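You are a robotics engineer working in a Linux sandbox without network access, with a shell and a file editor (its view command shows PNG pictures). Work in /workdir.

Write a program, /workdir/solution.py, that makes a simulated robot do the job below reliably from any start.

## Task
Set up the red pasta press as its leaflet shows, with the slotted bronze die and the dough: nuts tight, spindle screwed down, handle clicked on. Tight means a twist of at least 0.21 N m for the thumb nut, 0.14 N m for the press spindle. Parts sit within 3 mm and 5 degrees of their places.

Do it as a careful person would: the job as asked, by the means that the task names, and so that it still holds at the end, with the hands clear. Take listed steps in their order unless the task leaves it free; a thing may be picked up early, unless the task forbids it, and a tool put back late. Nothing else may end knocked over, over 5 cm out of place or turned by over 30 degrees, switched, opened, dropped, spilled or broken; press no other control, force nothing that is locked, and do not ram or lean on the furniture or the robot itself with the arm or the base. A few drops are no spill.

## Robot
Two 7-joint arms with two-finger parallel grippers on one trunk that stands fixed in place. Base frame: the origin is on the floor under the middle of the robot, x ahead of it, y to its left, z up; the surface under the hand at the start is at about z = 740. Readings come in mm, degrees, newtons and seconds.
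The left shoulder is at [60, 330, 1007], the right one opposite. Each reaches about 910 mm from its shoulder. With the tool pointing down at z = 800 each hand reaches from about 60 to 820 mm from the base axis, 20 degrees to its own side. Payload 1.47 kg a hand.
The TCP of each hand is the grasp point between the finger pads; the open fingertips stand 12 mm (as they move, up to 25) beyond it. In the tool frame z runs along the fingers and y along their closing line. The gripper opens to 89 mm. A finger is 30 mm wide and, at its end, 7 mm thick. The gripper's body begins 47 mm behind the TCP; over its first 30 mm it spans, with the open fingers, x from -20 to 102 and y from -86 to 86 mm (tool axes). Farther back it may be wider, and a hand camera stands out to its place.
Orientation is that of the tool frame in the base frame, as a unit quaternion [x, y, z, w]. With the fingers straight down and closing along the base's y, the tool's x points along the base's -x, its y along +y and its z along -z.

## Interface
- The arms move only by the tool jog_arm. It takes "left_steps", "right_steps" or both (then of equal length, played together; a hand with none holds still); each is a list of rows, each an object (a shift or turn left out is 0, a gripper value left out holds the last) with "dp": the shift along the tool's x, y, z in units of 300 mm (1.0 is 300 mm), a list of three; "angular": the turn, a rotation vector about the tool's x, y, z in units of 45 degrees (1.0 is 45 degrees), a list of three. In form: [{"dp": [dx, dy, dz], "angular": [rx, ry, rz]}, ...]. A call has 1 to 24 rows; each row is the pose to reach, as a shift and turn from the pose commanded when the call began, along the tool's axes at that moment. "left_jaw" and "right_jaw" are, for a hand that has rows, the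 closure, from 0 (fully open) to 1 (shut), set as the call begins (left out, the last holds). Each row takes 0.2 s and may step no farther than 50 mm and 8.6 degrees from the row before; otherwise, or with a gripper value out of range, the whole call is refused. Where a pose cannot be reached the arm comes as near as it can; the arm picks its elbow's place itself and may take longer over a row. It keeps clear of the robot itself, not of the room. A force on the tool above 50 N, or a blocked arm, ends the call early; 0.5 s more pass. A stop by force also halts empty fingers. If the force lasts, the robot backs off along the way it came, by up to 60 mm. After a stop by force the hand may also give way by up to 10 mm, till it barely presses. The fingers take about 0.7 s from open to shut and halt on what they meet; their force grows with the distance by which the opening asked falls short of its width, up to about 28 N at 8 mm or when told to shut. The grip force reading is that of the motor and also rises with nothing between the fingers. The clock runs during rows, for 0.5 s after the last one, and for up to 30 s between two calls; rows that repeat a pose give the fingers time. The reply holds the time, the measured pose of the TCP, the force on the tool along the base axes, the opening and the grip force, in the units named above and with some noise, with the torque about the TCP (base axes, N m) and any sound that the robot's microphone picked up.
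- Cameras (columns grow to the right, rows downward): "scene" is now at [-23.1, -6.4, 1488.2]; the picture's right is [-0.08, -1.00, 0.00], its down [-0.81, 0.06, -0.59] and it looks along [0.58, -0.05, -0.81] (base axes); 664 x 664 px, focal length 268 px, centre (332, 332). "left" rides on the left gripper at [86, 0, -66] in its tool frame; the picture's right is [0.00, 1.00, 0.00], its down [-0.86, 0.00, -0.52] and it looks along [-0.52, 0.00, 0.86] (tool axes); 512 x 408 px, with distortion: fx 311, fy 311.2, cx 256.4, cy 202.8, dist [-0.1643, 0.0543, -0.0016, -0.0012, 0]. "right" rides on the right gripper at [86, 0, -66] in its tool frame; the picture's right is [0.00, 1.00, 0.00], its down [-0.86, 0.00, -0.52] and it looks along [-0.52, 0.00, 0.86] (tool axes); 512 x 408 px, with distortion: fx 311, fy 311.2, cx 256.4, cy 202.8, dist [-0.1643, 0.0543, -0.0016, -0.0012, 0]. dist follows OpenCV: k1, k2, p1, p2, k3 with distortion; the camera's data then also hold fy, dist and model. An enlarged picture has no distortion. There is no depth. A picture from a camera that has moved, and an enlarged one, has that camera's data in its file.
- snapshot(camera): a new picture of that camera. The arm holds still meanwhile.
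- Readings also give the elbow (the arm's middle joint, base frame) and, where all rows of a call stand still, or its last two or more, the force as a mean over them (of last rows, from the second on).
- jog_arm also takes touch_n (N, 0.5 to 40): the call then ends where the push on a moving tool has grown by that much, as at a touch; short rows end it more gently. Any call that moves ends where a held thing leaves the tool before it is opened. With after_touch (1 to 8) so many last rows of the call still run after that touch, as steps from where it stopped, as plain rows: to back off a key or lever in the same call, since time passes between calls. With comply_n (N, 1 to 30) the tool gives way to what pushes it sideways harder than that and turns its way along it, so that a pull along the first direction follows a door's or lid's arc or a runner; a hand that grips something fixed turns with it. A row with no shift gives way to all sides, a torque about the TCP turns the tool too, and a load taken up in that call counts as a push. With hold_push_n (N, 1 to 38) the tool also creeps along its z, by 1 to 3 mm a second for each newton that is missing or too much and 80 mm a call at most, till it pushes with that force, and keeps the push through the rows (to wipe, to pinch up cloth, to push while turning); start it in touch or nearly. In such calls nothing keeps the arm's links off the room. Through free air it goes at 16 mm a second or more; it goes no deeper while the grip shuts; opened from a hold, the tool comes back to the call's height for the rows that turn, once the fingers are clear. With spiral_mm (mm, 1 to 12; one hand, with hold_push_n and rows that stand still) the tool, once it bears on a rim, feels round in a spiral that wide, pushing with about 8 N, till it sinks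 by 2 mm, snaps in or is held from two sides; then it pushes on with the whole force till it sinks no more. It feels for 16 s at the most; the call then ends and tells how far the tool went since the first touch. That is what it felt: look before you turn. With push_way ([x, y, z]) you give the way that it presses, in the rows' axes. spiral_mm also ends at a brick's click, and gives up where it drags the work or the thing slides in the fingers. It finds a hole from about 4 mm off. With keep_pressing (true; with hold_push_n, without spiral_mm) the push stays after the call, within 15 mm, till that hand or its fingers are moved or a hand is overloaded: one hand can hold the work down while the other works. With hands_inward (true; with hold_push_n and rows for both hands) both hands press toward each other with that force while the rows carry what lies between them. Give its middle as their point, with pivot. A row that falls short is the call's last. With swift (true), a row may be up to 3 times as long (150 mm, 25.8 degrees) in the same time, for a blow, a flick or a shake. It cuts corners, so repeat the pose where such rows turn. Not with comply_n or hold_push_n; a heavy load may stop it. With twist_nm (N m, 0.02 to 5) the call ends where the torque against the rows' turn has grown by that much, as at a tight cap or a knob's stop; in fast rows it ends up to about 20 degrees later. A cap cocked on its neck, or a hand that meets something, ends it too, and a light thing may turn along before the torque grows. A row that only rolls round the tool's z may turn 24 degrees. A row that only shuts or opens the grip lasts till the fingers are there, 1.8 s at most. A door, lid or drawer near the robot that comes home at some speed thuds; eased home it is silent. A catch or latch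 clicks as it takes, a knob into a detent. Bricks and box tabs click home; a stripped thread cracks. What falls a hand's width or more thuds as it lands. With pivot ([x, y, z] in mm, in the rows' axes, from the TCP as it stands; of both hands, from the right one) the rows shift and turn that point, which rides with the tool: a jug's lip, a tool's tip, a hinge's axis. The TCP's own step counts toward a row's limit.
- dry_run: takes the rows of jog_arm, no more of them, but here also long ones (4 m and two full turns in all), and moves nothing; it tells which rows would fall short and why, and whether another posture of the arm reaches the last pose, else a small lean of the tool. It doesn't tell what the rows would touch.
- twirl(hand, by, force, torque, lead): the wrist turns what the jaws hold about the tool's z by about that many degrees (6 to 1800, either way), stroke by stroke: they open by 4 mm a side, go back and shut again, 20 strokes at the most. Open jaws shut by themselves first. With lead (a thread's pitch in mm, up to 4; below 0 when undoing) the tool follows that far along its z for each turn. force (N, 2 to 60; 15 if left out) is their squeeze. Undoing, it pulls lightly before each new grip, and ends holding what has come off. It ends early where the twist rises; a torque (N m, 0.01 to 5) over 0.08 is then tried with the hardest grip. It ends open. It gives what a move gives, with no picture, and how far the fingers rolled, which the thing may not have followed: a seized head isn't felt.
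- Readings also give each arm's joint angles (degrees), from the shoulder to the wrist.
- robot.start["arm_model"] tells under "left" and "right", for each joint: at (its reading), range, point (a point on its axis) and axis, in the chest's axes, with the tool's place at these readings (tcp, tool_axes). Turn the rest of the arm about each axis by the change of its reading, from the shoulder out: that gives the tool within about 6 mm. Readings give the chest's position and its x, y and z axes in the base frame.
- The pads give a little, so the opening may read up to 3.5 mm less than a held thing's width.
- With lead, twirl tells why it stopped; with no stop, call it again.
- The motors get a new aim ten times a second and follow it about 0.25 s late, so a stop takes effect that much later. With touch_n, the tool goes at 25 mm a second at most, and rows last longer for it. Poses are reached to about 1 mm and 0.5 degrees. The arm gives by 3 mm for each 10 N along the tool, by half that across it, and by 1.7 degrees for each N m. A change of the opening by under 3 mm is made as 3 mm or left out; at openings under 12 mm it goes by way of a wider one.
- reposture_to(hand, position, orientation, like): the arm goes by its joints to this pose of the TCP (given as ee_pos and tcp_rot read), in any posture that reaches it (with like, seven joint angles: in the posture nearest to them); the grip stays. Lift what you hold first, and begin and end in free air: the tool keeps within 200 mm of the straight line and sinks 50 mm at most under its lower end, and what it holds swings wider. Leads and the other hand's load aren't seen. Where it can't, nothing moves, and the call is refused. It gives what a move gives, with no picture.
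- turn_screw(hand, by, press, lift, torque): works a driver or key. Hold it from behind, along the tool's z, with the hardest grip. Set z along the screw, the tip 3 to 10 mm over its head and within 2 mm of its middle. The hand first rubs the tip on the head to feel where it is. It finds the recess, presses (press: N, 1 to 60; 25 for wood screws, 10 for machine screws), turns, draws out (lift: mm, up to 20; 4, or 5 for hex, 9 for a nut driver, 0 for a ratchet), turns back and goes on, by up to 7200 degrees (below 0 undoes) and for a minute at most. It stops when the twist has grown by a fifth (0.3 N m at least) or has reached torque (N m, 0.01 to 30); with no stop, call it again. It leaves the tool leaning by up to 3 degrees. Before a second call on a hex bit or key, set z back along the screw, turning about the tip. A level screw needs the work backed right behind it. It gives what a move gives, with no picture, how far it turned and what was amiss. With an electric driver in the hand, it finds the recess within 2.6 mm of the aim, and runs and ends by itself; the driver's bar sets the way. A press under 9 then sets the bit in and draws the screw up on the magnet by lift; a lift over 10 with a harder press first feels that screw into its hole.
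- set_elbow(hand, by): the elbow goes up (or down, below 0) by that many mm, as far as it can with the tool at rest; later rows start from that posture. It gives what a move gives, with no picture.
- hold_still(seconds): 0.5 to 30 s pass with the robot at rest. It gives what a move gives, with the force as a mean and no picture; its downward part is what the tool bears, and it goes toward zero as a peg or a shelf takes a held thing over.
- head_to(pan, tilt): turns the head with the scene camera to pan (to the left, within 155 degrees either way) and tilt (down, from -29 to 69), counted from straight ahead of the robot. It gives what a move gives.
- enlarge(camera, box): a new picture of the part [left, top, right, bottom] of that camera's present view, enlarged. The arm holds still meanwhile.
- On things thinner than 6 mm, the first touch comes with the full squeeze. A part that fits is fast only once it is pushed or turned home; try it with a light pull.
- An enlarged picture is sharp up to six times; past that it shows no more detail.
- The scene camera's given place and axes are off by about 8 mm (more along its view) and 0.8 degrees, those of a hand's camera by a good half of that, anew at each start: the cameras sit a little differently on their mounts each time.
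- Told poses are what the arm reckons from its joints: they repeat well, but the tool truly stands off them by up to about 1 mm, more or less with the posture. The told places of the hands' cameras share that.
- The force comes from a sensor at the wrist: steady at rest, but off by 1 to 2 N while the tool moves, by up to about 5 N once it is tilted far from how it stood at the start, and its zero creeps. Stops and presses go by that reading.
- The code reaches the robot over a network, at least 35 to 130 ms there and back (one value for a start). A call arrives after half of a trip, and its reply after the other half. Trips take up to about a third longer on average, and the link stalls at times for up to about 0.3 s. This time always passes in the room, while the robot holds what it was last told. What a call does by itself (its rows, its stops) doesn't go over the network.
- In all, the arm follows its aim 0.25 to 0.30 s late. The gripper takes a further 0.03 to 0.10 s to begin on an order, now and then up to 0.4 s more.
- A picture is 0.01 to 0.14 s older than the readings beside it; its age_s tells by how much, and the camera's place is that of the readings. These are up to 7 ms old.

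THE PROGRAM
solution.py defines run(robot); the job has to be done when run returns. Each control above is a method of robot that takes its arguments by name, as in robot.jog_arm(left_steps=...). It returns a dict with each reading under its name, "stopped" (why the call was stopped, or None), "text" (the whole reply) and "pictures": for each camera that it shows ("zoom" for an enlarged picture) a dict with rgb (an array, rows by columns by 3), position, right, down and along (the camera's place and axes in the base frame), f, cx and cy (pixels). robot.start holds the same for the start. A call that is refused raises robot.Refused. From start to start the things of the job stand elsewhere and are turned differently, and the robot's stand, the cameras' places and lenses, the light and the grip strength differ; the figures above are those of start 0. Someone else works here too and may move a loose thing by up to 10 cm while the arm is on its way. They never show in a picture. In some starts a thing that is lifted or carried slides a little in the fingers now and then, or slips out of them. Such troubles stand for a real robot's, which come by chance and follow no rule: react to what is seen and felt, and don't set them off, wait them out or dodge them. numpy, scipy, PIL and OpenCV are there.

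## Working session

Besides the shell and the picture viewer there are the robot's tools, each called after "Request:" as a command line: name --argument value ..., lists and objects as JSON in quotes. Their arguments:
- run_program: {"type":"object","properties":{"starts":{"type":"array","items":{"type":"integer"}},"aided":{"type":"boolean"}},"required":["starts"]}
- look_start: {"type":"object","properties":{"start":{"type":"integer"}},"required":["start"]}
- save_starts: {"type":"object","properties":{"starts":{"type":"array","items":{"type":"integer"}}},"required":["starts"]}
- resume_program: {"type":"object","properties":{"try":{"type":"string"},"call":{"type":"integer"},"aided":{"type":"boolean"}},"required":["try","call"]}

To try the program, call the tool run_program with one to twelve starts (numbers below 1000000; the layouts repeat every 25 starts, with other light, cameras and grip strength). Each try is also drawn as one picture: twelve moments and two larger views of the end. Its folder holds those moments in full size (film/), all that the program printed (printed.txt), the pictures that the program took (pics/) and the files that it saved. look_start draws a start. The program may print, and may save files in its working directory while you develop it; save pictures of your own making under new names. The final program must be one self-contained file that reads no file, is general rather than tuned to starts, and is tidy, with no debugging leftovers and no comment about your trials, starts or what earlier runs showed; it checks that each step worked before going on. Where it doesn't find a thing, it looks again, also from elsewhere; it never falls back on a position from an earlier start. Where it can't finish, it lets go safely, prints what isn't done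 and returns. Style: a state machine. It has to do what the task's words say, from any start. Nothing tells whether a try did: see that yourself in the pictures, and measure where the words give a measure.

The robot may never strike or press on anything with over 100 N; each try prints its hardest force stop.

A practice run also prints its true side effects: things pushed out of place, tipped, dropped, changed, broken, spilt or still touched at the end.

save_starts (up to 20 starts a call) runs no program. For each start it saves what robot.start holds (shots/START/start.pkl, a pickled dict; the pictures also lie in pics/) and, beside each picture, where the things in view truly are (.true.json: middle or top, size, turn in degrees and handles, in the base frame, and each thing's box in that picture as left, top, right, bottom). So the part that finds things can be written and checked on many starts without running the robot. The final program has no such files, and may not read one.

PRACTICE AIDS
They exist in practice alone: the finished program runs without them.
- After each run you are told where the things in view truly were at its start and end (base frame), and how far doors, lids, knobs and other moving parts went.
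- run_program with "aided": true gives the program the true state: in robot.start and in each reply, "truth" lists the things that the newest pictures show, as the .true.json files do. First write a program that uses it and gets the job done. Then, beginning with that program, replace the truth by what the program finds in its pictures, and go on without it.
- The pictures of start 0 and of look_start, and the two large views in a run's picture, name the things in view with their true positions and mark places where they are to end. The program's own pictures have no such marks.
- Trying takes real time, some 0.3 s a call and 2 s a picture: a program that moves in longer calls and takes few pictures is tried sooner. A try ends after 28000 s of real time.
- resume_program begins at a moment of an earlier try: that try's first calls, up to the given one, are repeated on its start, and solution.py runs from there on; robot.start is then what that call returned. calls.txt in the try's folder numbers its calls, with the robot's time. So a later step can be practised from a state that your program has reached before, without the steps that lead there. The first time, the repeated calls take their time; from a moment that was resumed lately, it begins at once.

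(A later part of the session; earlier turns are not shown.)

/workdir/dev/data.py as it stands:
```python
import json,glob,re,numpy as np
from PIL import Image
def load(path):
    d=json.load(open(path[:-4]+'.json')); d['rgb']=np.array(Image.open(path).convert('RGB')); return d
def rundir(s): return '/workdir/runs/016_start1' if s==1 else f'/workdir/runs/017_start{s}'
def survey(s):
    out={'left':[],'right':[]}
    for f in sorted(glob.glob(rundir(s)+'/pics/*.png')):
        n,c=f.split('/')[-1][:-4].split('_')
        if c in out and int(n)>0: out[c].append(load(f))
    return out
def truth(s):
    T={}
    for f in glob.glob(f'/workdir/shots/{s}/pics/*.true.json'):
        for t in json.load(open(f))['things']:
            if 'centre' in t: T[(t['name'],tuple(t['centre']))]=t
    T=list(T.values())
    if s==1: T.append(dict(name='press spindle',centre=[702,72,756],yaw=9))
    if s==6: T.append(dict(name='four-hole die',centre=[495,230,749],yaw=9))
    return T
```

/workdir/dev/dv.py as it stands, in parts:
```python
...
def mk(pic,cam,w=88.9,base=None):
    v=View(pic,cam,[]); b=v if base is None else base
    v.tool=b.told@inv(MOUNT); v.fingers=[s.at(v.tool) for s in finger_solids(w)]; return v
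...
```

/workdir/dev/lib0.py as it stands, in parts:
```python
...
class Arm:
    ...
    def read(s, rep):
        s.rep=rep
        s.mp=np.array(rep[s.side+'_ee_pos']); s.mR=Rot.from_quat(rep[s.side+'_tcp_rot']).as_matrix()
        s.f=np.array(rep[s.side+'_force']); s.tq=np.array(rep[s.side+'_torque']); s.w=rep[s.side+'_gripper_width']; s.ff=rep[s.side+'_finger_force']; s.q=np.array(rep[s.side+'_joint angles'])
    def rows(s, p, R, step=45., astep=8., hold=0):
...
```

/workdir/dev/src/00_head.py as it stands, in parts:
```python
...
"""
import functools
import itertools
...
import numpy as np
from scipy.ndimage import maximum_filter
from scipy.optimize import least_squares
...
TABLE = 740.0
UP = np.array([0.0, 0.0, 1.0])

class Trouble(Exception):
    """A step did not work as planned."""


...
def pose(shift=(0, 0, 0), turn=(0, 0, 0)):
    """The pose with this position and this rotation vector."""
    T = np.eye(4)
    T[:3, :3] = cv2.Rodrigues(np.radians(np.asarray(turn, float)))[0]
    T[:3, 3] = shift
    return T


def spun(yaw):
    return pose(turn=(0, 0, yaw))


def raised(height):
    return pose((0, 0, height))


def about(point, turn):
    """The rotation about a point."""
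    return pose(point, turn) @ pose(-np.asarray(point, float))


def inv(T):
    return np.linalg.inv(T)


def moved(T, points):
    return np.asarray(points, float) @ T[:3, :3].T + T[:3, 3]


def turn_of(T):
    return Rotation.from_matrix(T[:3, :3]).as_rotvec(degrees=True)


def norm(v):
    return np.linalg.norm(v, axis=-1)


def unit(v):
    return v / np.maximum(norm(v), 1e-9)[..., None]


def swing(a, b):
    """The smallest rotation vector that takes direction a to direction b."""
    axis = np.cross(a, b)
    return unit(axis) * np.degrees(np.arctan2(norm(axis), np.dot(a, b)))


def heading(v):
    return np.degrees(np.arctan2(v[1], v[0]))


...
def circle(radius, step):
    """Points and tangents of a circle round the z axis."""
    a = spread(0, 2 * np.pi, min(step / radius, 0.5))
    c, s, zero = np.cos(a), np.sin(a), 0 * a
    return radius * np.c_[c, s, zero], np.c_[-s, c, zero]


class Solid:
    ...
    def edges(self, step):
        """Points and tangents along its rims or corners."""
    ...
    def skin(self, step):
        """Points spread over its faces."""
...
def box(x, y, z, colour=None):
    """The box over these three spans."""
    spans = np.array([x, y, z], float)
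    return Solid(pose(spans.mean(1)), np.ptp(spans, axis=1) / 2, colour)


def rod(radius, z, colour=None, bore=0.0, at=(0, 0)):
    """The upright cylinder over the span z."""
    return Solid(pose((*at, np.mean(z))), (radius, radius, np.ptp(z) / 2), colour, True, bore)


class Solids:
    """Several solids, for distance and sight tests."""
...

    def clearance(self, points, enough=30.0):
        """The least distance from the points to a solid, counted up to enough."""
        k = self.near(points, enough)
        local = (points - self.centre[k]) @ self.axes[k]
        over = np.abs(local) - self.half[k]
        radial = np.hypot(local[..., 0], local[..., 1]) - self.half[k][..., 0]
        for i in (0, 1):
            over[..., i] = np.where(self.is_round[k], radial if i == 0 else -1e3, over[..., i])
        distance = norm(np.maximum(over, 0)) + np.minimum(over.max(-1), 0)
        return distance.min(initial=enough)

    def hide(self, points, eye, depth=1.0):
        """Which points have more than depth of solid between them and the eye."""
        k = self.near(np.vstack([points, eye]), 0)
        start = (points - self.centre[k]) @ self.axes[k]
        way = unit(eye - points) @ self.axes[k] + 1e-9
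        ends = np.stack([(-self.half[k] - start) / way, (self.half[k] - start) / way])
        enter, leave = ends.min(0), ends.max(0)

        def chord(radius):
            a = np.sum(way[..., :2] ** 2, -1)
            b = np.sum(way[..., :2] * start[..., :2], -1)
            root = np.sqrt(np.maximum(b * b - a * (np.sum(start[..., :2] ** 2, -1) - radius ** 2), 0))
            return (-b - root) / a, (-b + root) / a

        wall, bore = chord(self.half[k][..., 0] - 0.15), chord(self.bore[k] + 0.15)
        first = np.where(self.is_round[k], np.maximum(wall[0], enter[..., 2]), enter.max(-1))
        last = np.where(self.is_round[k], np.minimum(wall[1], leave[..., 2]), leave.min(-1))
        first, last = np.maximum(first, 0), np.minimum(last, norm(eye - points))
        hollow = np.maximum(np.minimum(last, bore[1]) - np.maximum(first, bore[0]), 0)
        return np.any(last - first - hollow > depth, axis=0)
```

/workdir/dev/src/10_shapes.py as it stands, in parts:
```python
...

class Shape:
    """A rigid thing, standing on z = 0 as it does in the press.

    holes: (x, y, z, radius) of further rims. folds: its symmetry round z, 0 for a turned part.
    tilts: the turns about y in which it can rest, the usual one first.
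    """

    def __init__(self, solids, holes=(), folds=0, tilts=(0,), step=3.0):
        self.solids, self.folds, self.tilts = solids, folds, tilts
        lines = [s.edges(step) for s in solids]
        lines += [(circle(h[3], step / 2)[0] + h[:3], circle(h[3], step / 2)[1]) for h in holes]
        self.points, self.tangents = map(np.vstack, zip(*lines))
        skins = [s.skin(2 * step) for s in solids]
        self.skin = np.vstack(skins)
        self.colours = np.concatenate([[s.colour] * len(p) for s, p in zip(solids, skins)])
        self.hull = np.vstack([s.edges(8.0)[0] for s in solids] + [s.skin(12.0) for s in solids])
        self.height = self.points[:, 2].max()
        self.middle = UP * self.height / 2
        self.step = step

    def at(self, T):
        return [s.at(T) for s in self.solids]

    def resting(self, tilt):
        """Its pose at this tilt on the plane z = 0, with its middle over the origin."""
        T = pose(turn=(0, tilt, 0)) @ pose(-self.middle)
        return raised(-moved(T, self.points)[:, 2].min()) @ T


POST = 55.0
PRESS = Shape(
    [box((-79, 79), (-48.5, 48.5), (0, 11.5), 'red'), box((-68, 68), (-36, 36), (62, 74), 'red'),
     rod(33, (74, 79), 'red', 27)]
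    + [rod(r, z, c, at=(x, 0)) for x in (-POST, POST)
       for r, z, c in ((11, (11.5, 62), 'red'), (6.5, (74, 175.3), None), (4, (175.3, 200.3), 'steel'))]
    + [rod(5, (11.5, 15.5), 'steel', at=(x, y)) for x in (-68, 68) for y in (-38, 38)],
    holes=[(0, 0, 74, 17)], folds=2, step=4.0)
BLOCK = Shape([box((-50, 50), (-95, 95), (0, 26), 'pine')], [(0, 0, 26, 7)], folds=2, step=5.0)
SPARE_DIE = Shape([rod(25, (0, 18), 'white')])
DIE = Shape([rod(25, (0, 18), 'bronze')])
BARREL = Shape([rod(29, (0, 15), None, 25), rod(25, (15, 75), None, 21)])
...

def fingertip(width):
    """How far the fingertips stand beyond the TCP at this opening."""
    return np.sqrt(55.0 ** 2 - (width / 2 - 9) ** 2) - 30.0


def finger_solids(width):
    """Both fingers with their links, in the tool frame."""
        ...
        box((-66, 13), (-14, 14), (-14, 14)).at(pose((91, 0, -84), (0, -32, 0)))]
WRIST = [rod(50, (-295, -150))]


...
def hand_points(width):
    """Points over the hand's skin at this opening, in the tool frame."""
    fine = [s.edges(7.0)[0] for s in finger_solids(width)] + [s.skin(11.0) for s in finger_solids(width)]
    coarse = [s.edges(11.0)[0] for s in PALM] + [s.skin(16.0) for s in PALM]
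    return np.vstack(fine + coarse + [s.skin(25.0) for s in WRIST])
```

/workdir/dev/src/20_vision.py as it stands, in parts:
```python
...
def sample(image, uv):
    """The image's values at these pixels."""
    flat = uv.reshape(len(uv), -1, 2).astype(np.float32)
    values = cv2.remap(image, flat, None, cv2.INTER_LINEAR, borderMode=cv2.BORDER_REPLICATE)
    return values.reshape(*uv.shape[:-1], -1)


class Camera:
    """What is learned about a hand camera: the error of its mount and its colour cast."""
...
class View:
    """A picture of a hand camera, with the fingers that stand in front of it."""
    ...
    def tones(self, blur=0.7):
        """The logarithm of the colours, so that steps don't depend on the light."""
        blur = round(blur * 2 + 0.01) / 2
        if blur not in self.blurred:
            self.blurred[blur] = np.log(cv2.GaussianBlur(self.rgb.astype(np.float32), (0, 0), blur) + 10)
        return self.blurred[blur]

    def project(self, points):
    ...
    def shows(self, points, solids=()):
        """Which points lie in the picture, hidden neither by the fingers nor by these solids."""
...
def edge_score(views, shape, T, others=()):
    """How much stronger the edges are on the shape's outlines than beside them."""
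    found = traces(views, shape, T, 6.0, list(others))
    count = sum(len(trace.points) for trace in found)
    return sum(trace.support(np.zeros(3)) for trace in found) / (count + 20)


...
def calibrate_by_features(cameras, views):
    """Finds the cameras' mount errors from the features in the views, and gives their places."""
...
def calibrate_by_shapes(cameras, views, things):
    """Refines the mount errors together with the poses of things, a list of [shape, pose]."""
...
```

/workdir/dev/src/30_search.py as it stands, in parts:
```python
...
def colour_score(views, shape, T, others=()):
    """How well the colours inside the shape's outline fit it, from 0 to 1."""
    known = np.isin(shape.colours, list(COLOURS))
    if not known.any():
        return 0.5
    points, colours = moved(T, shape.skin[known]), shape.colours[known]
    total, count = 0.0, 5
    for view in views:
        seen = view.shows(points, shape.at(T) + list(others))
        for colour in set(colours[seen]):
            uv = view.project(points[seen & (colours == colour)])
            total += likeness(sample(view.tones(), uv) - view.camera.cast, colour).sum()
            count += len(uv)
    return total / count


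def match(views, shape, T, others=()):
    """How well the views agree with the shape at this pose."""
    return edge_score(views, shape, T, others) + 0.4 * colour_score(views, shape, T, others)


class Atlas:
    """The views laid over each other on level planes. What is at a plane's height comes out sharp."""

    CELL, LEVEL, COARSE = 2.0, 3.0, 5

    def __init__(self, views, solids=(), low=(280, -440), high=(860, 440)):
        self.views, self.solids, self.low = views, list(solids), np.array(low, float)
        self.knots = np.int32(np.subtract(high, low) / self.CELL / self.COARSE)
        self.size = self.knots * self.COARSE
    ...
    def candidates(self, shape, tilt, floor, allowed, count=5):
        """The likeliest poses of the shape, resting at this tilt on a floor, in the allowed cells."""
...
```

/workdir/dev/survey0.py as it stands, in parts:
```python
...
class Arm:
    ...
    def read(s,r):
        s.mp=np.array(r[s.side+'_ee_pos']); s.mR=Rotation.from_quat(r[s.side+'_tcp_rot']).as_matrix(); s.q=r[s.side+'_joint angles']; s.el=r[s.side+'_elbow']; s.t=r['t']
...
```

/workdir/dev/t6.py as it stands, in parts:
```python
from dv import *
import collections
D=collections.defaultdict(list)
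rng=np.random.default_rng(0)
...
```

View /tmp/m.png

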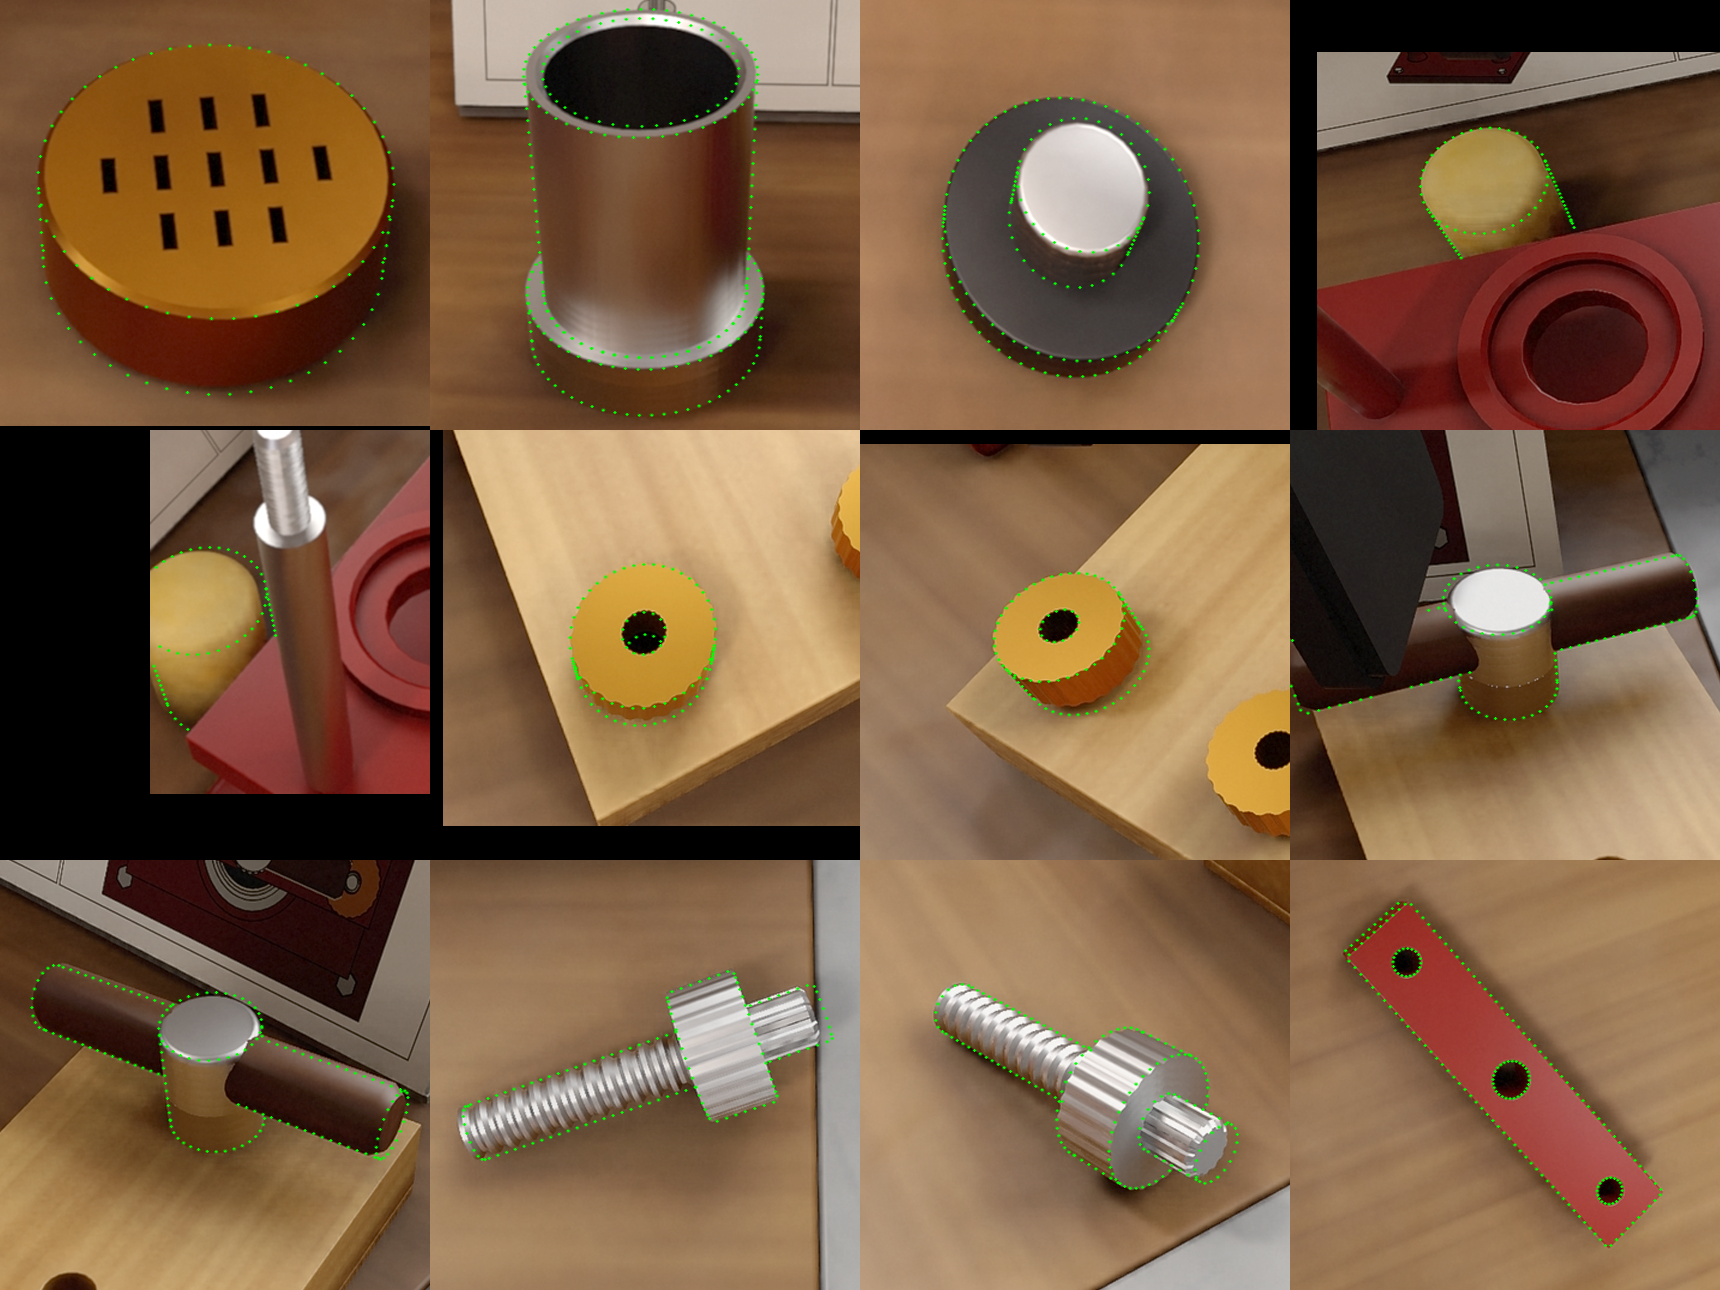

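```bash
cd /workdir/dev/src; python3 - <<'E'
s=open('00_head.py').read()
a=s.index("    def clearance(self"); b=s.index("    def hide(self")
s=s[:a]+'''    def clearance(self, points, enough=15.0):
        """The least distance from the points to a solid, counted up to enough."""
        near = np.flatnonzero(self.near(points, enough))
        k, i = np.nonzero(np.all(np.abs(points - self.centre[near]) < self.extent[near] + enough, axis=-1))
        k = near[k]
        local = np.einsum('ni,nij->nj', points[i] - self.centre[k, 0], self.axes[k])
        over, is_round = np.abs(local) - self.half[k, 0], self.is_round[k, 0]
        over[is_round, 0] = norm(local[is_round, :2]) - self.half[k[is_round], 0, 0]
        over[is_round, 1] = -1e3
        return np.min(norm(np.maximum(over, 0)) + np.minimum(over.max(-1), 0), initial=enough)

'''+s[b:]
open('00_head.py','w').write(s)
s=open('10_shapes.py').read()
a=s.index("class Shape:"); b=s.index("def fingertip")
s=s[:a]+'''class Shape:
    """A rigid thing that stands on z = 0, as it does in the press.

    rims: the circles (x, y, z, radius) that pictures show; those of its cylinders unless given.
    folds: its symmetry round z, 0 for a turned part.
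    tilts: the turns about y in which it can rest, the usual one first.
    """

    def __init__(self, solids, rims=None, holes=(), folds=0, tilts=(0,), step=3.0):
        self.solids, self.folds, self.tilts, self.step = solids, folds, tilts, step
        lines = [s.edges(step) for s in solids] if rims is None else []
        for x, y, z, radius in [(0, 0, z, radius) for radius, z in rims or ()] + list(holes):
            points, tangents = circle(radius, min(step, radius / 3))
            lines.append((points + (x, y, z), tangents))
        self.points, self.tangents = map(np.vstack, zip(*lines))
        skins = [s.skin(2 * step) for s in solids]
        self.skin = np.vstack(skins)
        self.colours = np.concatenate([[s.colour] * len(p) for s, p in zip(solids, skins)])
        self.hull = np.vstack([s.edges(7.0)[0] for s in solids] + [s.skin(11.0) for s in solids])
        self.middle = UP * self.hull[:, 2].max() / 2
        self.radius = norm(self.hull - self.middle).max()

    def at(self, T):
        return [s.at(T) for s in self.solids]

    def resting(self, tilt):
        """Its pose at this tilt on the plane z = 0, with its middle over the origin."""
        T = pose(turn=(0, tilt, 0)) @ pose(-self.middle)
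        return raised(-moved(T, self.hull)[:, 2].min()) @ T

    def alike(self, T):
        """The poses that can't be told from T."""
        if self.folds:
            return [T @ spun(yaw) for yaw in np.arange(0, 360, 360 / self.folds)]
        level = T @ spun(heading(T[2, :2])) if abs(T[2, 2]) < 0.95 else T
        return [level @ spun(yaw) for yaw in range(0, 360, 10)]


POST = 55.0
PRESS = Shape(
    [box((-79, 79), (-48.5, 48.5), (0, 11.5), 'red'), box((-68, 68), (-36, 36), (62, 74), 'red'),
     rod(33, (74, 79), 'red', 27)]
    + [rod(r, z, c, at=(x, 0)) for x in (-POST, POST)
       for r, z, c in ((11, (11.5, 62), 'red'), (6.5, (74, 175.3), None), (4, (175.3, 200.3), 'steel'))]
    + [rod(5, (11.5, 15.5), 'steel', at=(x, y)) for x in (-68, 68) for y in (-38, 38)],
    holes=[(0, 0, 74, 17)], folds=2, step=4.0)
BLOCK = Shape([box((-50, 50), (-95, 95), (0, 26), 'pine')], holes=[(0, 0, 26, 7)], folds=2, step=5.0)
SPARE_DIE = Shape([rod(25, (0, 18), 'white')])
DIE = Shape([rod(25, (0, 18), 'bronze')], [(25, 1), (25, 16.7), (23.7, 18)], tilts=(0, 90))
BARREL = Shape([rod(29, (0, 15), None, 25), rod(25, (15, 75), None, 21)],
               [(29, 0), (29, 15), (25, 75), (21, 73)], tilts=(0, 93.8, 180))
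DOUGH = Shape([rod(19.5, (0, 50), 'yellow')], [(18.5, 1), (18.5, 49)], tilts=(0, 90))
PISTON = Shape([rod(20.5, (0, 10), 'black'), rod(10, (10, 28), 'steel')],
               [(20.5, 0.5), (20.5, 10), (9.3, 27.7)], tilts=(0, 120, 180), step=2.0)
BRIDGE = Shape([box((-70, 70), (-14, 14), (0, 14), 'red')],
               holes=[(-POST, 0, 14, 4.7), (POST, 0, 14, 4.7), (0, 0, 14, 6.5)], folds=2)
NUT = Shape([rod(14, (0, 15), 'bronze', 4.15)], [(13.8, 3), (13.8, 15), (4.15, 15)], tilts=(0, 90), step=2.0)
SPINDLE = Shape([rod(6, (0, 48), 'steel'), rod(14, (48, 62), 'steel'), rod(6, (62, 76), 'steel')],
                [(5.5, 0.5), (14, 48), (14, 62), (5, 76)], tilts=(80.5,), step=2.0)
HANDLE = Shape([rod(13, (0, 30), 'steel'), rod(9, (-52, 52), 'brown').at(pose((0, 0, 20), (0, 90, 0)))],
               folds=2, step=2.5)


'''+s[b:]
open('10_shapes.py','w').write(s)
E
cat > 40_arm.py <<'E'
# ---------------------------------------------------------------- the arms

DOWN = pose(turn=(0, 180, 0))
CAMERA = np.array([86.0, 0.0, -66.0])
OPEN = 88.9


def tool_pose(coords):
    """The tool's pose from its position, its lean about x and y, and its yaw."""
    return pose(coords[:3], (*coords[3:5], 0)) @ spun(coords[5]) @ DOWN


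def gap(A, B):
    """The distance and the angle between two poses."""
    return norm(A[:3, 3] - B[:3, 3]), norm(turn_of(inv(A) @ B))


class Arm:
    """One arm with its gripper and camera."""

    UPPER, FORE, WRIST, OFFSET = 297.7, 351.2, 247.0, 76.0
    SPAN = 644.0

    def __init__(self, robot, side):
        self.robot, self.side, self.sign = robot, side, 1 if side == 'left' else -1
        self.shoulder = np.add(robot.start['chest position'], (60, 330 * self.sign, 0))
        self.camera = Camera()
        self.heard = ''
        self.note(robot.start)
        self.aim = self.tcp

    def note(self, reply):
        turn = Rotation.from_quat(reply[self.side + '_tcp_rot']).as_rotvec(degrees=True)
        self.tcp = pose(reply[self.side + '_ee_pos'], turn)
        self.width = reply[self.side + '_gripper_width']
        self.force = np.array(reply[self.side + '_force'])
        self.torque = np.array(reply[self.side + '_torque'])
        self.heard += ''.join(line for line in reply['text'].splitlines() if line.startswith('heard'))
        self.reply = reply  # dev

    def posture(self, T):
        """For a tool pose: the reach to spare, the wrist's roll, and its bend down from the forearm."""
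        z = T[:3, 2]
        line = T[:3, 3] - self.WRIST * z - self.shoulder
        line = line - self.OFFSET * unit(line - (line @ z) * z)
        span = norm(line)
        droop = np.arccos(min(1.0, (span ** 2 + self.FORE ** 2 - self.UPPER ** 2) / (2 * span * self.FORE)))
        slope = np.arcsin(line[2] / span) - droop
        forearm = np.r_[unit(line[:2]) * np.cos(slope), np.sin(slope)]
        return self.SPAN - span, heading(-forearm @ T[:3, :2]) % 360, np.degrees(slope - np.arcsin(z[2].clip(-1, 1)))

    def reaches(self, T):
        spare, roll, bend = self.posture(T)
        return spare >= 0 and 22 < roll < 338 and bend > 10

    def within_reach(self, T):
        """T, leaned away from the shoulder as far as the reach demands."""
        outward = unit(np.cross(T[:3, 3] - self.shoulder, UP))
        for _ in range(12):
            spare = self.posture(T)[0]
            if spare >= 0:
                break
            T = about(T[:3, 3], outward * (0.1 - spare / 4.5)) @ T
        return T

    def coords(self, T):
        """Position, lean and yaw of T, the yaw counted on without a jump inside the wrist's range."""
        lean = swing(-UP, T[:3, 2])
        yaw = heading(-(pose(turn=-lean) @ T)[:3, 0])
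        rough = heading(T[:3, 3] - self.shoulder) + self.posture(T)[1]
        return np.r_[T[:3, 3], lean[:2], rough + (yaw - rough + 180) % 360 - 180]

    def play(self, poses, opening=None, **options):
        """Runs the tool through the poses. Tells whether a touch or a twist ended the move."""
        if opening is not None:
            options[self.side + '_jaw'] = float(np.clip(1 - opening / OPEN, 0, 1))
        poses = list(poses) + [poses[-1]] * 2
        while poses:
            part, poses = poses[:20], poses[20:]
            steps = [inv(self.aim) @ T for T in part]
            rows = [{'dp': (S[:3, 3] / 300).tolist(), 'angular': (turn_of(S) / 45).tolist()} for S in steps]
            reply = self.robot.jog_arm(**{self.side + '_steps': rows}, **options)
            self.note(reply)
            stop = reply['stopped'] or ''
            if stop or 'short by' in reply['text']:
                self.aim = self.tcp
                if 'asked' in stop:
                    return True
                log('   text:', [l for l in reply['text'].splitlines() if not l.startswith(('left_', 'right_', 'chest', 'head '))])  # dev
                raise Trouble(stop or 'the arm fell short')
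            self.aim = part[-1]
        self.aim = self.tcp
        return False

    def straight(self, goal, step=12.0, **options):
        """Moves along a line, by at most step mm a row."""
        distance, angle = gap(self.aim, goal)
        start, end = self.coords(self.aim), self.coords(goal)
        shares = np.linspace(0, 1, int(max(distance / step, angle / min(step / 2, 7.0))) + 2)[1:]
        return self.play([tool_pose(start + share * (end - start)) for share in shares], **options)

    def settle_on(self, goal):
        """Takes out what is left between the tool and a goal close by."""
        for _ in range(3):
            distance, angle = gap(self.tcp, goal)
            if distance < 0.25 and angle < 0.25:
                break
            self.straight(goal, 5.0)

    def set_jaws(self, opening):
        try:
            self.play([self.aim] * 2, opening)
        except Trouble as trouble:
            if 'left the tool' not in str(trouble):
                raise
            self.play([self.aim] * 2)

    def view(self, picture):
        return View(picture, self.camera, [s.at(self.tcp) for s in finger_solids(self.width)])

    def look(self):
        return self.view(self.robot.snapshot(camera=self.side)['pictures'][self.side])

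    def look_closer(self, wide, points, margin=8.0):
        """An enlarged view of the part of the wide view that holds these points."""
        uv = wide.project(points)
        border = margin * wide.focal[0] / norm(points.mean(0) - wide.eye)
        low = np.clip(uv.min(0) - border, 0, wide.size - 60)
        high = np.clip(uv.max(0) + border, low + 60, wide.size)
        reply = self.robot.enlarge(camera=self.side, box=np.r_[low, high].astype(int).tolist())
        return self.view(reply['pictures']['zoom'])


E
```

```text
(no output)
```

```bash
cd /workdir/dev/src; python3 - <<'E'
s=open('00_head.py').read()
a=s.index("    def clearance(self"); b=s.index("    def hide(self")
s=s[:a]+'''    def distances(self, points, enough=15.0):
        """Each point's distance to the nearest solid, counted up to enough; below 0 inside."""
        near = np.flatnonzero(self.near(points, enough))
        k, i = np.nonzero(np.all(np.abs(points - self.centre[near]) < self.extent[near] + enough, axis=-1))
        k = near[k]
        local = np.einsum('ni,nij->nj', points[i] - self.centre[k, 0], self.axes[k])
        over, is_round = np.abs(local) - self.half[k, 0], self.is_round[k, 0]
        over[is_round, 0] = norm(local[is_round, :2]) - self.half[k[is_round], 0, 0]
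        over[is_round, 1] = -1e3
        least = np.full(len(points), float(enough))
        np.minimum.at(least, i, norm(np.maximum(over, 0)) + np.minimum(over.max(-1), 0))
        return least

    def clearance(self, points, enough=15.0):
        return self.distances(points, enough).min()

'''+s[b:]
s=s.replace("import functools","import collections\nimport functools").replace("import maximum_filter","import binary_opening, distance_transform_edt, maximum_filter")
s=s.replace('''class Trouble(Exception):''','''def log(*a):  # dev
    print(*[np.round(x, 2).tolist() if isinstance(x, (np.ndarray, float, np.floating)) else x for x in a], flush=True)  # dev
  # dev
  # dev
class Trouble(Exception):''')
open('00_head.py','w').write(s)

s=open('10_shapes.py').read()
s=s.replace('WRIST = [rod(50, (-295, -150))]\n','').replace("fine + coarse + [s.skin(25.0) for s in WRIST]","fine + coarse")
s=s.replace("rod(29, (0, 15), None, 25), rod(25, (15, 75), None, 21)","rod(29, (0, 15), 'steel', 25), rod(25, (15, 75), 'steel', 21)")
s+='''Grip = collections.namedtuple('Grip', 'tool width cost')
PITCHES = (0, 8, 15, 25, 35, 45, 55, 70, 85, 100, 125, 140, 180)


def grips(shape, spots):
    """The ways to hold a shape, as tool poses in its frame, the plainest first.

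    spots: (pose with y along the closing line, width, depths of the fingertips past it, cost).
    """
    found, body = [], Solids(shape.solids)
    for spot, width, depths, cost in spots:
        for pitch, depth in itertools.product({p * s for p in PITCHES for s in (1, -1)} - {-180}, depths):
            tool = spot @ pose(turn=(0, 180 + pitch, 0)) @ raised(depth - fingertip(width))
            if body.clearance(moved(tool, hand_points(width + 1))) > 0:
                found.append(Grip(tool, width, cost + (depths[0] - depth) / 4))
    return sorted(found, key=lambda grip: grip.cost + grip.tool[2, 2])


def pushes(height):
    """Tool poses in which the shut fingertips bear on the axis at this height."""
    return [Grip(pose((0, 0, height), (0, 180 + pitch, 0)) @ pose((-14 * np.sign(pitch), 0, -fingertip(0))), 0, 0)
            for pitch in (0, -8, 8, -15, 15, -25, 25, -35, 35)]


'''
open('10_shapes.py','w').write(s)

s=open('30_search.py').read()
a=s.index("def match("); b=s.index("class Atlas")
s=s[:a]+'''def match(views, shape, T, others=()):
    """How well the views agree with the shape at this pose."""
    return edge_score(views, shape, T, others) * min(1.0, colour_score(views, shape, T, others) / 0.15)


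'''+s[b:]
s=s.replace('''    if not known.any():
        return 0.5
''','')
open('30_search.py','w').write(s)

s=open('40_arm.py').read()
a=s.index("    def posture("); b=s.index("    def reaches(")
s=s[:a]+'''    def forearm(self, T):
        """For a tool pose: the wrist joint's place, seen from the shoulder, and the forearm's direction."""
        z = T[:3, 2]
        line = T[:3, 3] - self.WRIST * z - self.shoulder
        line = line - self.OFFSET * unit(line - (line @ z) * z)
        span = norm(line)
        droop = np.arccos(min(1.0, (span ** 2 + self.FORE ** 2 - self.UPPER ** 2) / (2 * span * self.FORE)))
        slope = np.arcsin(line[2] / span) - droop
        return line, np.append(unit(line[:2]) * np.cos(slope), np.sin(slope))

    def posture(self, T):
        """For a tool pose: the reach to spare, the wrist's roll, and its bend down from the forearm."""
        line, way = self.forearm(T)
        bend = np.degrees(np.arcsin(way[2]) - np.arcsin(T[2, 2].clip(-1, 1)))
        return self.SPAN - norm(line), heading(-way @ T[:3, :2]) % 360, bend

    def clearance(self, T, points, obstacles, enough=15.0):
        """How far these points of the tool, its wrist and the forearm keep from the obstacles."""
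        line, way = self.forearm(T)
        bones = np.vstack([moved(T, np.outer((-195, -225, -255), UP)),
                           self.shoulder + line - np.outer((0, 50, 100, 150, 200), way)])
        return min(obstacles.clearance(moved(T, points), enough),
                   obstacles.clearance(bones, enough + self.THICK) - self.THICK)

'''+s[b:]
s=s.replace("    SPAN = 644.0","    SPAN, THICK = 644.0, 62.0")
open('40_arm.py','w').write(s)
E
cat > 45_table.py <<'E'
# ---------------------------------------------------------------- the table

SHAPES = {'press': PRESS, 'block': BLOCK, 'spare die': SPARE_DIE, 'die': DIE, 'bridge': BRIDGE,
          'piston': PISTON, 'dough': DOUGH, 'handle': HANDLE, 'first nut': NUT, 'second nut': NUT,
          'barrel': BARREL, 'spindle': SPINDLE}
FLOORS = (0.0, 26.0, 11.5, 74.0)
RESTING = (3, 3, 0, 0, 0, 3)
LEANING = (3, 3, 3, 6, 6, 4)
LIKELY, SURE = 0.07, 0.14


class Table:
    """What is known about the things on the table."""

    def __init__(self):
        self.things = {}
        self.fixed = [box((100, 1200), (-900, 900), (TABLE - 200, TABLE))]
        self.atlas = self.clutter = None

    def solids(self, *without):
        return [s for name, T in self.things.items() if name not in without for s in SHAPES[name].at(T)]

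    def obstacles(self, *without):
        return Solids(self.fixed + self.solids(*without))

    def learn(self, cameras, views):
        """From a first survey: the cameras' errors, the press, and the leaflets behind it."""
        points = calibrate_by_features(cameras, views)
        top = np.mgrid[330:600:15, -120:220:15, TABLE:TABLE + 1].reshape(3, -1).T
        for camera in cameras:
            camera.cast = np.median(np.vstack([sample(view.tones(), view.project(top))[view.shows(top)]
                                               for view in views if view.camera is camera]), axis=0)
        self.find('press', Atlas(views))
        if 'press' not in self.things:
            raise Trouble('the press is not to be seen')
        self.fixed[1:] = backdrop(points[(points[:, 0] > self.things['press'][0, 3] + 60)
                                         & (points[:, 2] > TABLE + 30) & (norm(points) < 1800)])

    def refine(self, cameras, views):
        """Corrects the cameras' errors on the things that were found."""
        names = [name for name in self.things if SHAPES[name] is not SPINDLE]
        things = [[SHAPES[name], self.things[name]] for name in names]
        calibrate_by_shapes(cameras, views, things)
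        self.things.update({name: T for name, (_, T) in zip(names, things)})

    def take_stock(self, views, keep):
        """Finds everything anew, except the things to keep."""
        self.things = {name: self.things[name] for name in keep}
        self.atlas = Atlas(views, self.solids())
        for name in SHAPES:
            if name not in keep:
                self.find(name, self.atlas)
        busy = np.maximum(self.atlas.level(TABLE)['busy'], self.atlas.level(TABLE + 15)['busy']) > 0.5
        busy &= self.distance_map(TABLE + 10, Solids(self.solids())) >= 15
        self.clutter = distance_transform_edt(~binary_opening(busy, np.ones((7, 7)))) * Atlas.CELL

    def distance_map(self, z, solids, enough=15.0, atlas=None):
        places = (atlas or self.atlas).places()
        points = np.c_[places.reshape(-1, 2), np.full(places[..., 0].size, z)]
        return solids.distances(points, enough).reshape(places.shape[:2])

    def find(self, name, atlas):
        """Looks for a thing in every way that it can rest, on the table and on other things."""
        shape, views, others, obstacles = SHAPES[name], atlas.views, self.solids(), self.obstacles()
        best, found = LIKELY, None
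        for tilt, floor in itertools.product(shape.tilts, np.add(FLOORS, TABLE)):
            allowed = ((self.distance_map(floor - 3, obstacles, 1, atlas) < 0)
                       & (self.distance_map(floor + 8, obstacles, 6, atlas) >= 6))
            for T in atlas.candidates(shape, tilt, floor, allowed) if allowed.any() else ():
                T = fit(views, shape, T, RESTING, others)
                score = match(views, shape, T, others)
                if score > best and obstacles.clearance(moved(T, shape.hull)) > -10:
                    best, found = score, T
            if best > SURE:
                break
        if found is not None:
            leaning = fit(views, shape, found, LEANING, others)
            if (abs((moved(leaning, shape.middle) - moved(found, shape.middle))[2]) > 2.5
                    or norm(swing(leaning[:3, 2], found[:3, 2])) > 6) and match(views, shape, leaning, others) > best:
                found = leaning
            self.things[name] = found
        log('  found', name, best, *(() if found is None else (moved(found, shape.middle), found[:3, 2])))  # dev

    def from_clutter(self, points):
        """How far the low ones of these points keep from things of unknown shape."""
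        cells = np.rint((points[points[:, 2] < TABLE + 40, :2] - self.atlas.low) / Atlas.CELL).astype(int)
        return self.clutter[tuple(np.clip(cells, 0, self.atlas.size - 1).T)].min(initial=99.0)

    def free_spot(self, name):
        """The roomiest place on the table that both hands reach with ease."""
        places = self.atlas.places()
        room = np.minimum(self.clutter, self.distance_map(TABLE + 10, Solids(self.solids(name)), 110))
        room = np.minimum(room, 110) - 0.05 * norm(places - (450, 0))
        room[(np.abs(places - (440, 0)) > (90, 150)).any(-1)] = -99
        return np.append(places.reshape(-1, 2)[room.argmax()], TABLE)


def backdrop(points):
    """A slab behind the plane that most of these points lie on, if there is one."""
    if len(points) < 30:
        return []
    trios = points[np.random.default_rng(0).integers(len(points), size=(300, 3))]
    normals = unit(np.cross(trios[:, 1] - trios[:, 0], trios[:, 2] - trios[:, 0]))
    close = np.abs(np.einsum('tni,ti->tn', points - trios[:, :1], normals)) < 4
    inliers = points[close[np.argmax(close.sum(1) * (np.abs(normals[:, 0]) > 0.5))]]
    normal = np.linalg.svd(inliers - inliers.mean(0), full_matrices=False)[2][2]
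    face = pose(inliers.mean(0), swing((1, 0, 0), normal * np.sign(normal[0])))
    return [box((0, 200), (-800, 800), (-200, 240)).at(face)]


E
cat > 50_plan.py <<'E'
# ---------------------------------------------------------------- planning

Hold = collections.namedtuple('Hold', 'cost part opening')
Transfer = collections.namedtuple('Transfer', 'cost arm grip pick place')
BACK = 45.0
MOST_LEAN = 57.0


def lean_of(T):
    return np.degrees(np.arccos(np.clip(-T[..., 2, 2], -1, 1)))


def stroke_room(arm, part, grip, most=300):
    """How far the arm can turn a part clockwise from this pose."""
    for angle in range(10, most + 1, 10):
        if not arm.reaches(part @ spun(-angle) @ grip.tool):
            return angle - 10
    return most


class Station:
    """A place where a part is taken or left. It rates the ways of holding the part there.

    rise: how far the part has to go straight up. turn: the clockwise turn that is wanted there.
    """

    def __init__(self, table, name, poses, rise=20.0, turn=0):
        self.table, self.poses, self.rise, self.turn = table, np.array(poses), rise, turn
        self.obstacles = table.obstacles(name)
        self.known = {}

    def least_cost(self, grip):
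        lean = lean_of(self.poses @ grip.tool).min()
        return lean / 15 if lean < MOST_LEAN else np.inf

    def best(self, arm, grip):
        """The best hold with this arm and grip; its cost is infinite if there is none."""
        key = arm.side, grip.tool.tobytes()
        if key not in self.known:
            best = Hold(np.inf, None, None)
            for cost, k in sorted((self.ease(arm, grip, part), k) for k, part in enumerate(self.poses)):
                for play, extra in ((16, 0.0), (7, 0.8)):
                    if cost + extra < best.cost:
                        opening = min(grip.width + play, OPEN)
                        total = cost + extra + self.tightness(arm, self.poses[k] @ grip.tool, grip.width, opening)
                        best = Hold(total, self.poses[k], opening) if total < best.cost else best
            self.known[key] = best
        return self.known[key]

    def ease(self, arm, grip, part):
        """The cost of the arm's posture."""
        tool = part @ grip.tool
        top = raised(self.rise) @ tool
        if lean_of(tool) > MOST_LEAN or not (arm.reaches(tool) and arm.reaches(top)):
            return np.inf
        spare, roll, _ = arm.posture(top)
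        cost = lean_of(tool) / 15 + max(0, 12 - spare) / 8
        if self.turn:
            room = stroke_room(arm, part, grip, self.turn)
            return cost + 3 * (1 - room / self.turn) if room >= 40 else np.inf
        return cost + abs(roll - 180) / 300

    def tightness(self, arm, tool, width, opening):
        """The cost of what stands near the hand as it comes, shuts and goes."""
        shut, wide = hand_points(round(width)), hand_points(round(opening))
        if min(arm.clearance(tool, points, self.obstacles, 2) for points in (shut, wide)) < 1.2:
            return np.inf
        way = [(arm.within_reach(tool @ raised(-back)), wide) for back in (10, 25, BACK)]
        way += [(arm.within_reach(raised(up) @ tool), shut) for up in (12, 30, 60)]
        room = min(arm.clearance(T, points, self.obstacles, 10) for T, points in way)
        if room < 2:
            return np.inf
        return (10 - room) / 2 + max(0, 8 - self.table.from_clutter(moved(tool, wide))) / 4


def plan_transfer(arms, choices, source, target, limit=40.0):
    """The cheapest way to take a part at one station and leave it at another, or None."""
    best = None
    for grip, arm in itertools.product(choices, arms):
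        if grip.cost + source.least_cost(grip) + target.least_cost(grip) < limit:
            pick = source.best(arm, grip)
            if grip.cost + pick.cost + target.least_cost(grip) < limit:
                place = target.best(arm, grip)
                if grip.cost + pick.cost + place.cost < limit:
                    limit = grip.cost + pick.cost + place.cost
                    best = Transfer(limit, arm, grip, pick, place)
    return best


def stopovers(table, name):
    """Stations for every way of laying a part down on a free spot."""
    shape, spot = SHAPES[name], pose(table.free_spot(name))
    for tilt in shape.tilts:
        for yaw in range(0, 360 if tilt % 180 else 180 if shape.folds else 1, 30):
            yield Station(table, name, shape.alike(spot @ spun(yaw) @ shape.resting(tilt)))


def sweep(arm, start, goal, points, obstacles):
    """Rows from start to goal, shorter where it is tight, and the least clearance on the way."""
    first, last = arm.coords(start), arm.coords(goal)
    length = max(norm((last - first)[:3]), 6 * norm((last - first)[3:]), 1e-3)
    share, rows, rooms = 0.0, [start], [arm.clearance(start, points, obstacles, 35)]
    while share < 1:
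        step = np.clip(1.2 * rooms[-1], 6, 42) / length
        for _ in range(8):
            T = arm.within_reach(tool_pose(first + min(1.0, share + step) * (last - first)))
            if gap(rows[-1], T)[1] < 7.5:
                break
            step *= 0.7
        share += step
        rows.append(T)
        rooms.append(arm.clearance(T, points, obstacles, 35))
    return rows, min(rooms)


def plan_route(arm, goal, points, obstacles):
    """Rows that go up, across and down to the goal, no higher than needed to pass well clear."""
    start, routes = arm.aim, []
    lowest = max(start[2, 3], goal[2, 3])
    for height in np.arange(lowest, max(lowest + 1, 1150), 25):
        over_start, over_goal = (arm.within_reach(raised(height - T[2, 3]) @ T) for T in (start, goal))
        routes.append((*sweep(arm, over_start, over_goal, points, obstacles), over_start, over_goal))
        if routes[-1][1] >= 25:
            break
    across, room, over_start, over_goal = max(routes, key=lambda route: route[1])
    up, room_up = sweep(arm, start, over_start, points, obstacles)
    down, room_down = sweep(arm, over_goal, goal, points, obstacles)
    if min(room, room_up, room_down) < min(0.0, arm.clearance(start, points, obstacles) - 2):
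        log('   route', room, room_up, room_down)  # dev
        raise Trouble('there is no clear way')
    return (up[1:] if over_start[2, 3] > start[2, 3] + 1 else []) + across + down[1:]


E
cat > 60_job.py <<'E'
# ---------------------------------------------------------------- the job

# Heights of a part's foot over the table: where it meets the press (entry), where the hand's
# push ends (set), and where it sits when done (home). It is centred on its guide, x aside.
Step = collections.namedtuple('Step', 'name guide x entry set home spots lead twist', defaults=(0, 0))
NUT_SPOTS = [(raised(8), 28, (5.5, 3.5, 1.5, -0.5), 0)]
STEPS = [
    Step('die', 'press', 0, 79, 74, 74, [(raised(12), 50, (5, 3, 1), 0)]),
    Step('barrel', 'die', 0, 92, 82, 82, [(raised(50), 50, (14, 6), 0)]),
    Step('dough', 'barrel', 0, 157, 128, 92, [(raised(40), 39, (8, 4, 0), 0)]),
    Step('piston', 'barrel', 0, 157, 142, 142,
         [(raised(22), 20, (4, 2, 0, -2), 0), (raised(5), 41, (3, 1), 3)]),
    Step('bridge', 'press', 0, 201, 175, 175,
         [(pose((x, 0, 7)), 28, (5, 3, 1, -1), (x / 22) ** 2) for x in (0, -20, 20, -40, 40, -58, 58)]),
    Step('first nut', 'press', POST, 201, 196, 189, NUT_SPOTS, 1.25, 0.3),
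    Step('second nut', 'press', -POST, 201, 196, 189, NUT_SPOTS, 1.25, 0.3),
    Step('spindle', 'bridge', 0, 189, 186, 170,
         [(raised(55), 28, (10, 7, 5, 3), 0), (raised(28), 12, (5, 3), 0.5), (raised(79), 12, (5, 3), 3)]
         + [(pose((x, 0, 38), (side, 0, 0)), 76, (4, 1, -1.5), 4) for x in (0, -8, 8) for side in (90, -90)],
         4.0, 0.2),
    Step('handle', 'spindle', 0, 246, 237, 235, [(raised(12), 26, (8, 5, 2), 0)]),
]
DOUGH_SQUEEZE = 33.5
# Camera places, yaws and leans of the left hand's survey; the right hand mirrors them.
SURVEY = [((400, 80, 1160), 10, 0), ((540, 30, 1160), 90, -10), ((450, 190, 1140), 170, -31),
          ((690, 190, 1145), 170, -31), ((690, 10, 1145), 150, -31), ((500, 0, 1140), 170, -25),
          ((600, 300, 1130), 270, 0)]
# Where to aim next when a part lands on a rim: along and across the camera's line of sight.
AIMS = [(0, 0), (1.2, 0), (-1.2, 0), (0, 1.2), (0, -1.2), (2.4, 0), (-2.4, 0),
        (1.5, 1.5), (-1.5, -1.5), (1.5, -1.5), (-1.5, 1.5)]
IN_HAND = (2, 0.3, 1.5, 0.3, 3, 0.3)
SEEN = 0.08
MOST_TROUBLES, MOST_FETCHES = 8, 12


class Job:
    """The state machine. Each state is a method that returns the next state."""

    def __init__(self, robot):
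        self.arms = [Arm(robot, 'left'), Arm(robot, 'right')]
        self.table = Table()
        self.done = 0
        self.arm = self.grip = self.transfer = None
        self.troubles = self.fetches = self.surveys = 0

    def run(self):
        state = self.survey
        while state:
            log(self.arms[0].robot.hold_still(seconds=0.5)['t'] if 0 else max(a.reply['t'] for a in self.arms), state.__name__, self.step.name if self.done < len(STEPS) else '')  # dev
            try:
                state = state()
            except Trouble as trouble:
                print(f'{self.step.name}: {trouble}')
                self.troubles += 1
                state = self.recover if self.troubles < MOST_TROUBLES else self.give_up

    @property
    def step(self):
        return STEPS[min(self.done, len(STEPS) - 1)]

    @property
    def shape(self):
        return SHAPES[self.step.name]

    @functools.lru_cache(maxsize=None)
    def choices(self, name):
        return grips(SHAPES[name], self.step.spots)

    def goal(self, height, guide=None):
        """The pose of the present part in the press, with its foot at this height."""
        guide = self.table.things[self.step.guide] if guide is None else guide
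        axes = guide if self.step.guide == 'press' else self.table.things['press']
        return pose((*guide[:2, 3], TABLE + height), (0, 0, heading(axes[:, 0]))) @ pose((self.step.x, 0, 0))

    def press_station(self):
        step = self.step
        return Station(self.table, step.name, self.shape.alike(self.goal(step.set)), step.entry + 12 - step.set,
                       turn=120 if self.shape is SPINDLE else 0)

    def held_pose(self):
        return self.arm.tcp @ inv(self.grip.tool)

    def travel(self, arm, goal, opening=None):
        """Takes a hand, with what it holds, to a goal clear of everything."""
        carrying = self.grip is not None and arm is self.arm
        points = hand_points(round(arm.width if opening is None else opening))
        if carrying:
            points = np.vstack([points, moved(inv(self.grip.tool), self.shape.hull)])
        obstacles = self.table.obstacles(*[self.step.name] * carrying)
        arm.play(plan_route(arm, arm.within_reach(goal), points, obstacles), opening)

    def park(self, arm):
        goal = tool_pose((380, 380 * arm.sign, 1130, 0, 0, 180))
        if gap(arm.tcp, goal)[0] > 20:
            self.travel(arm, goal)

    def use(self, arm):
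        """Makes this the working arm, with the other one out of the way."""
        self.park(self.arms[arm is self.arms[0]])
        self.arm = arm

    def close_views(self, *things):
        """A wide and an enlarged view of these (shape, pose) pairs from where the hand is."""
        wide = self.arm.look()
        return [wide, self.arm.look_closer(wide, np.vstack([moved(T, shape.hull) for shape, T in things]))]

    def grasp(self, hold, grip):
        """Comes down over the part from BACK above it, and shuts the fingers on it."""
        arm, tool = self.arm, hold.part @ grip.tool
        arm.straight(arm.within_reach(tool @ raised(-BACK + 8)), 8.0)
        if arm.straight(tool, 4.0, touch_n=4):
            if gap(arm.tcp, tool)[0] > 3.5:
                raise Trouble('the fingers met something on the way in')
            arm.straight(raised(1.5) @ arm.tcp)
        grip = grip._replace(tool=inv(hold.part) @ arm.tcp)
        arm.set_jaws(DOUGH_SQUEEZE if self.shape is DOUGH else 0)
        log('   grasp', gap(arm.tcp, tool)[0], 'w', arm.width, arm.reply[arm.side + '_finger_force'], arm.force)  # dev
        if not self.holds(grip):
            raise Trouble('the fingers did not shut on it')
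        return grip

    def holds(self, grip):
        if self.shape is DOUGH:
            return DOUGH_SQUEEZE + 0.6 < self.arm.width < grip.width + 2
        return grip.width - 4 < self.arm.width < grip.width + 3

    def let_go(self, opening):
        """Opens the fingers and draws them back; the part stays where it is."""
        self.grip = None
        self.arm.set_jaws(opening)
        self.arm.straight(self.arm.within_reach(self.arm.tcp @ raised(-BACK)), 8.0)

    def measure_grip(self, views):
        """Finds how the part sits in the fingers. Tells whether that is about as believed."""
        shape, tool, others = self.shape, self.arm.tcp, self.table.solids(self.step.name)
        believed = self.held_pose()
        part = fit(views, shape, believed, IN_HAND, others, tool)
        score = match(views[1:], shape, part, others)
        for tilt in () if score > 2 * SEEN else (0, -10, 10, -20, 20, -32, 32):
            start = about(moved(tool, (0, 0, 15)), tool[:3, 1] * tilt) @ believed
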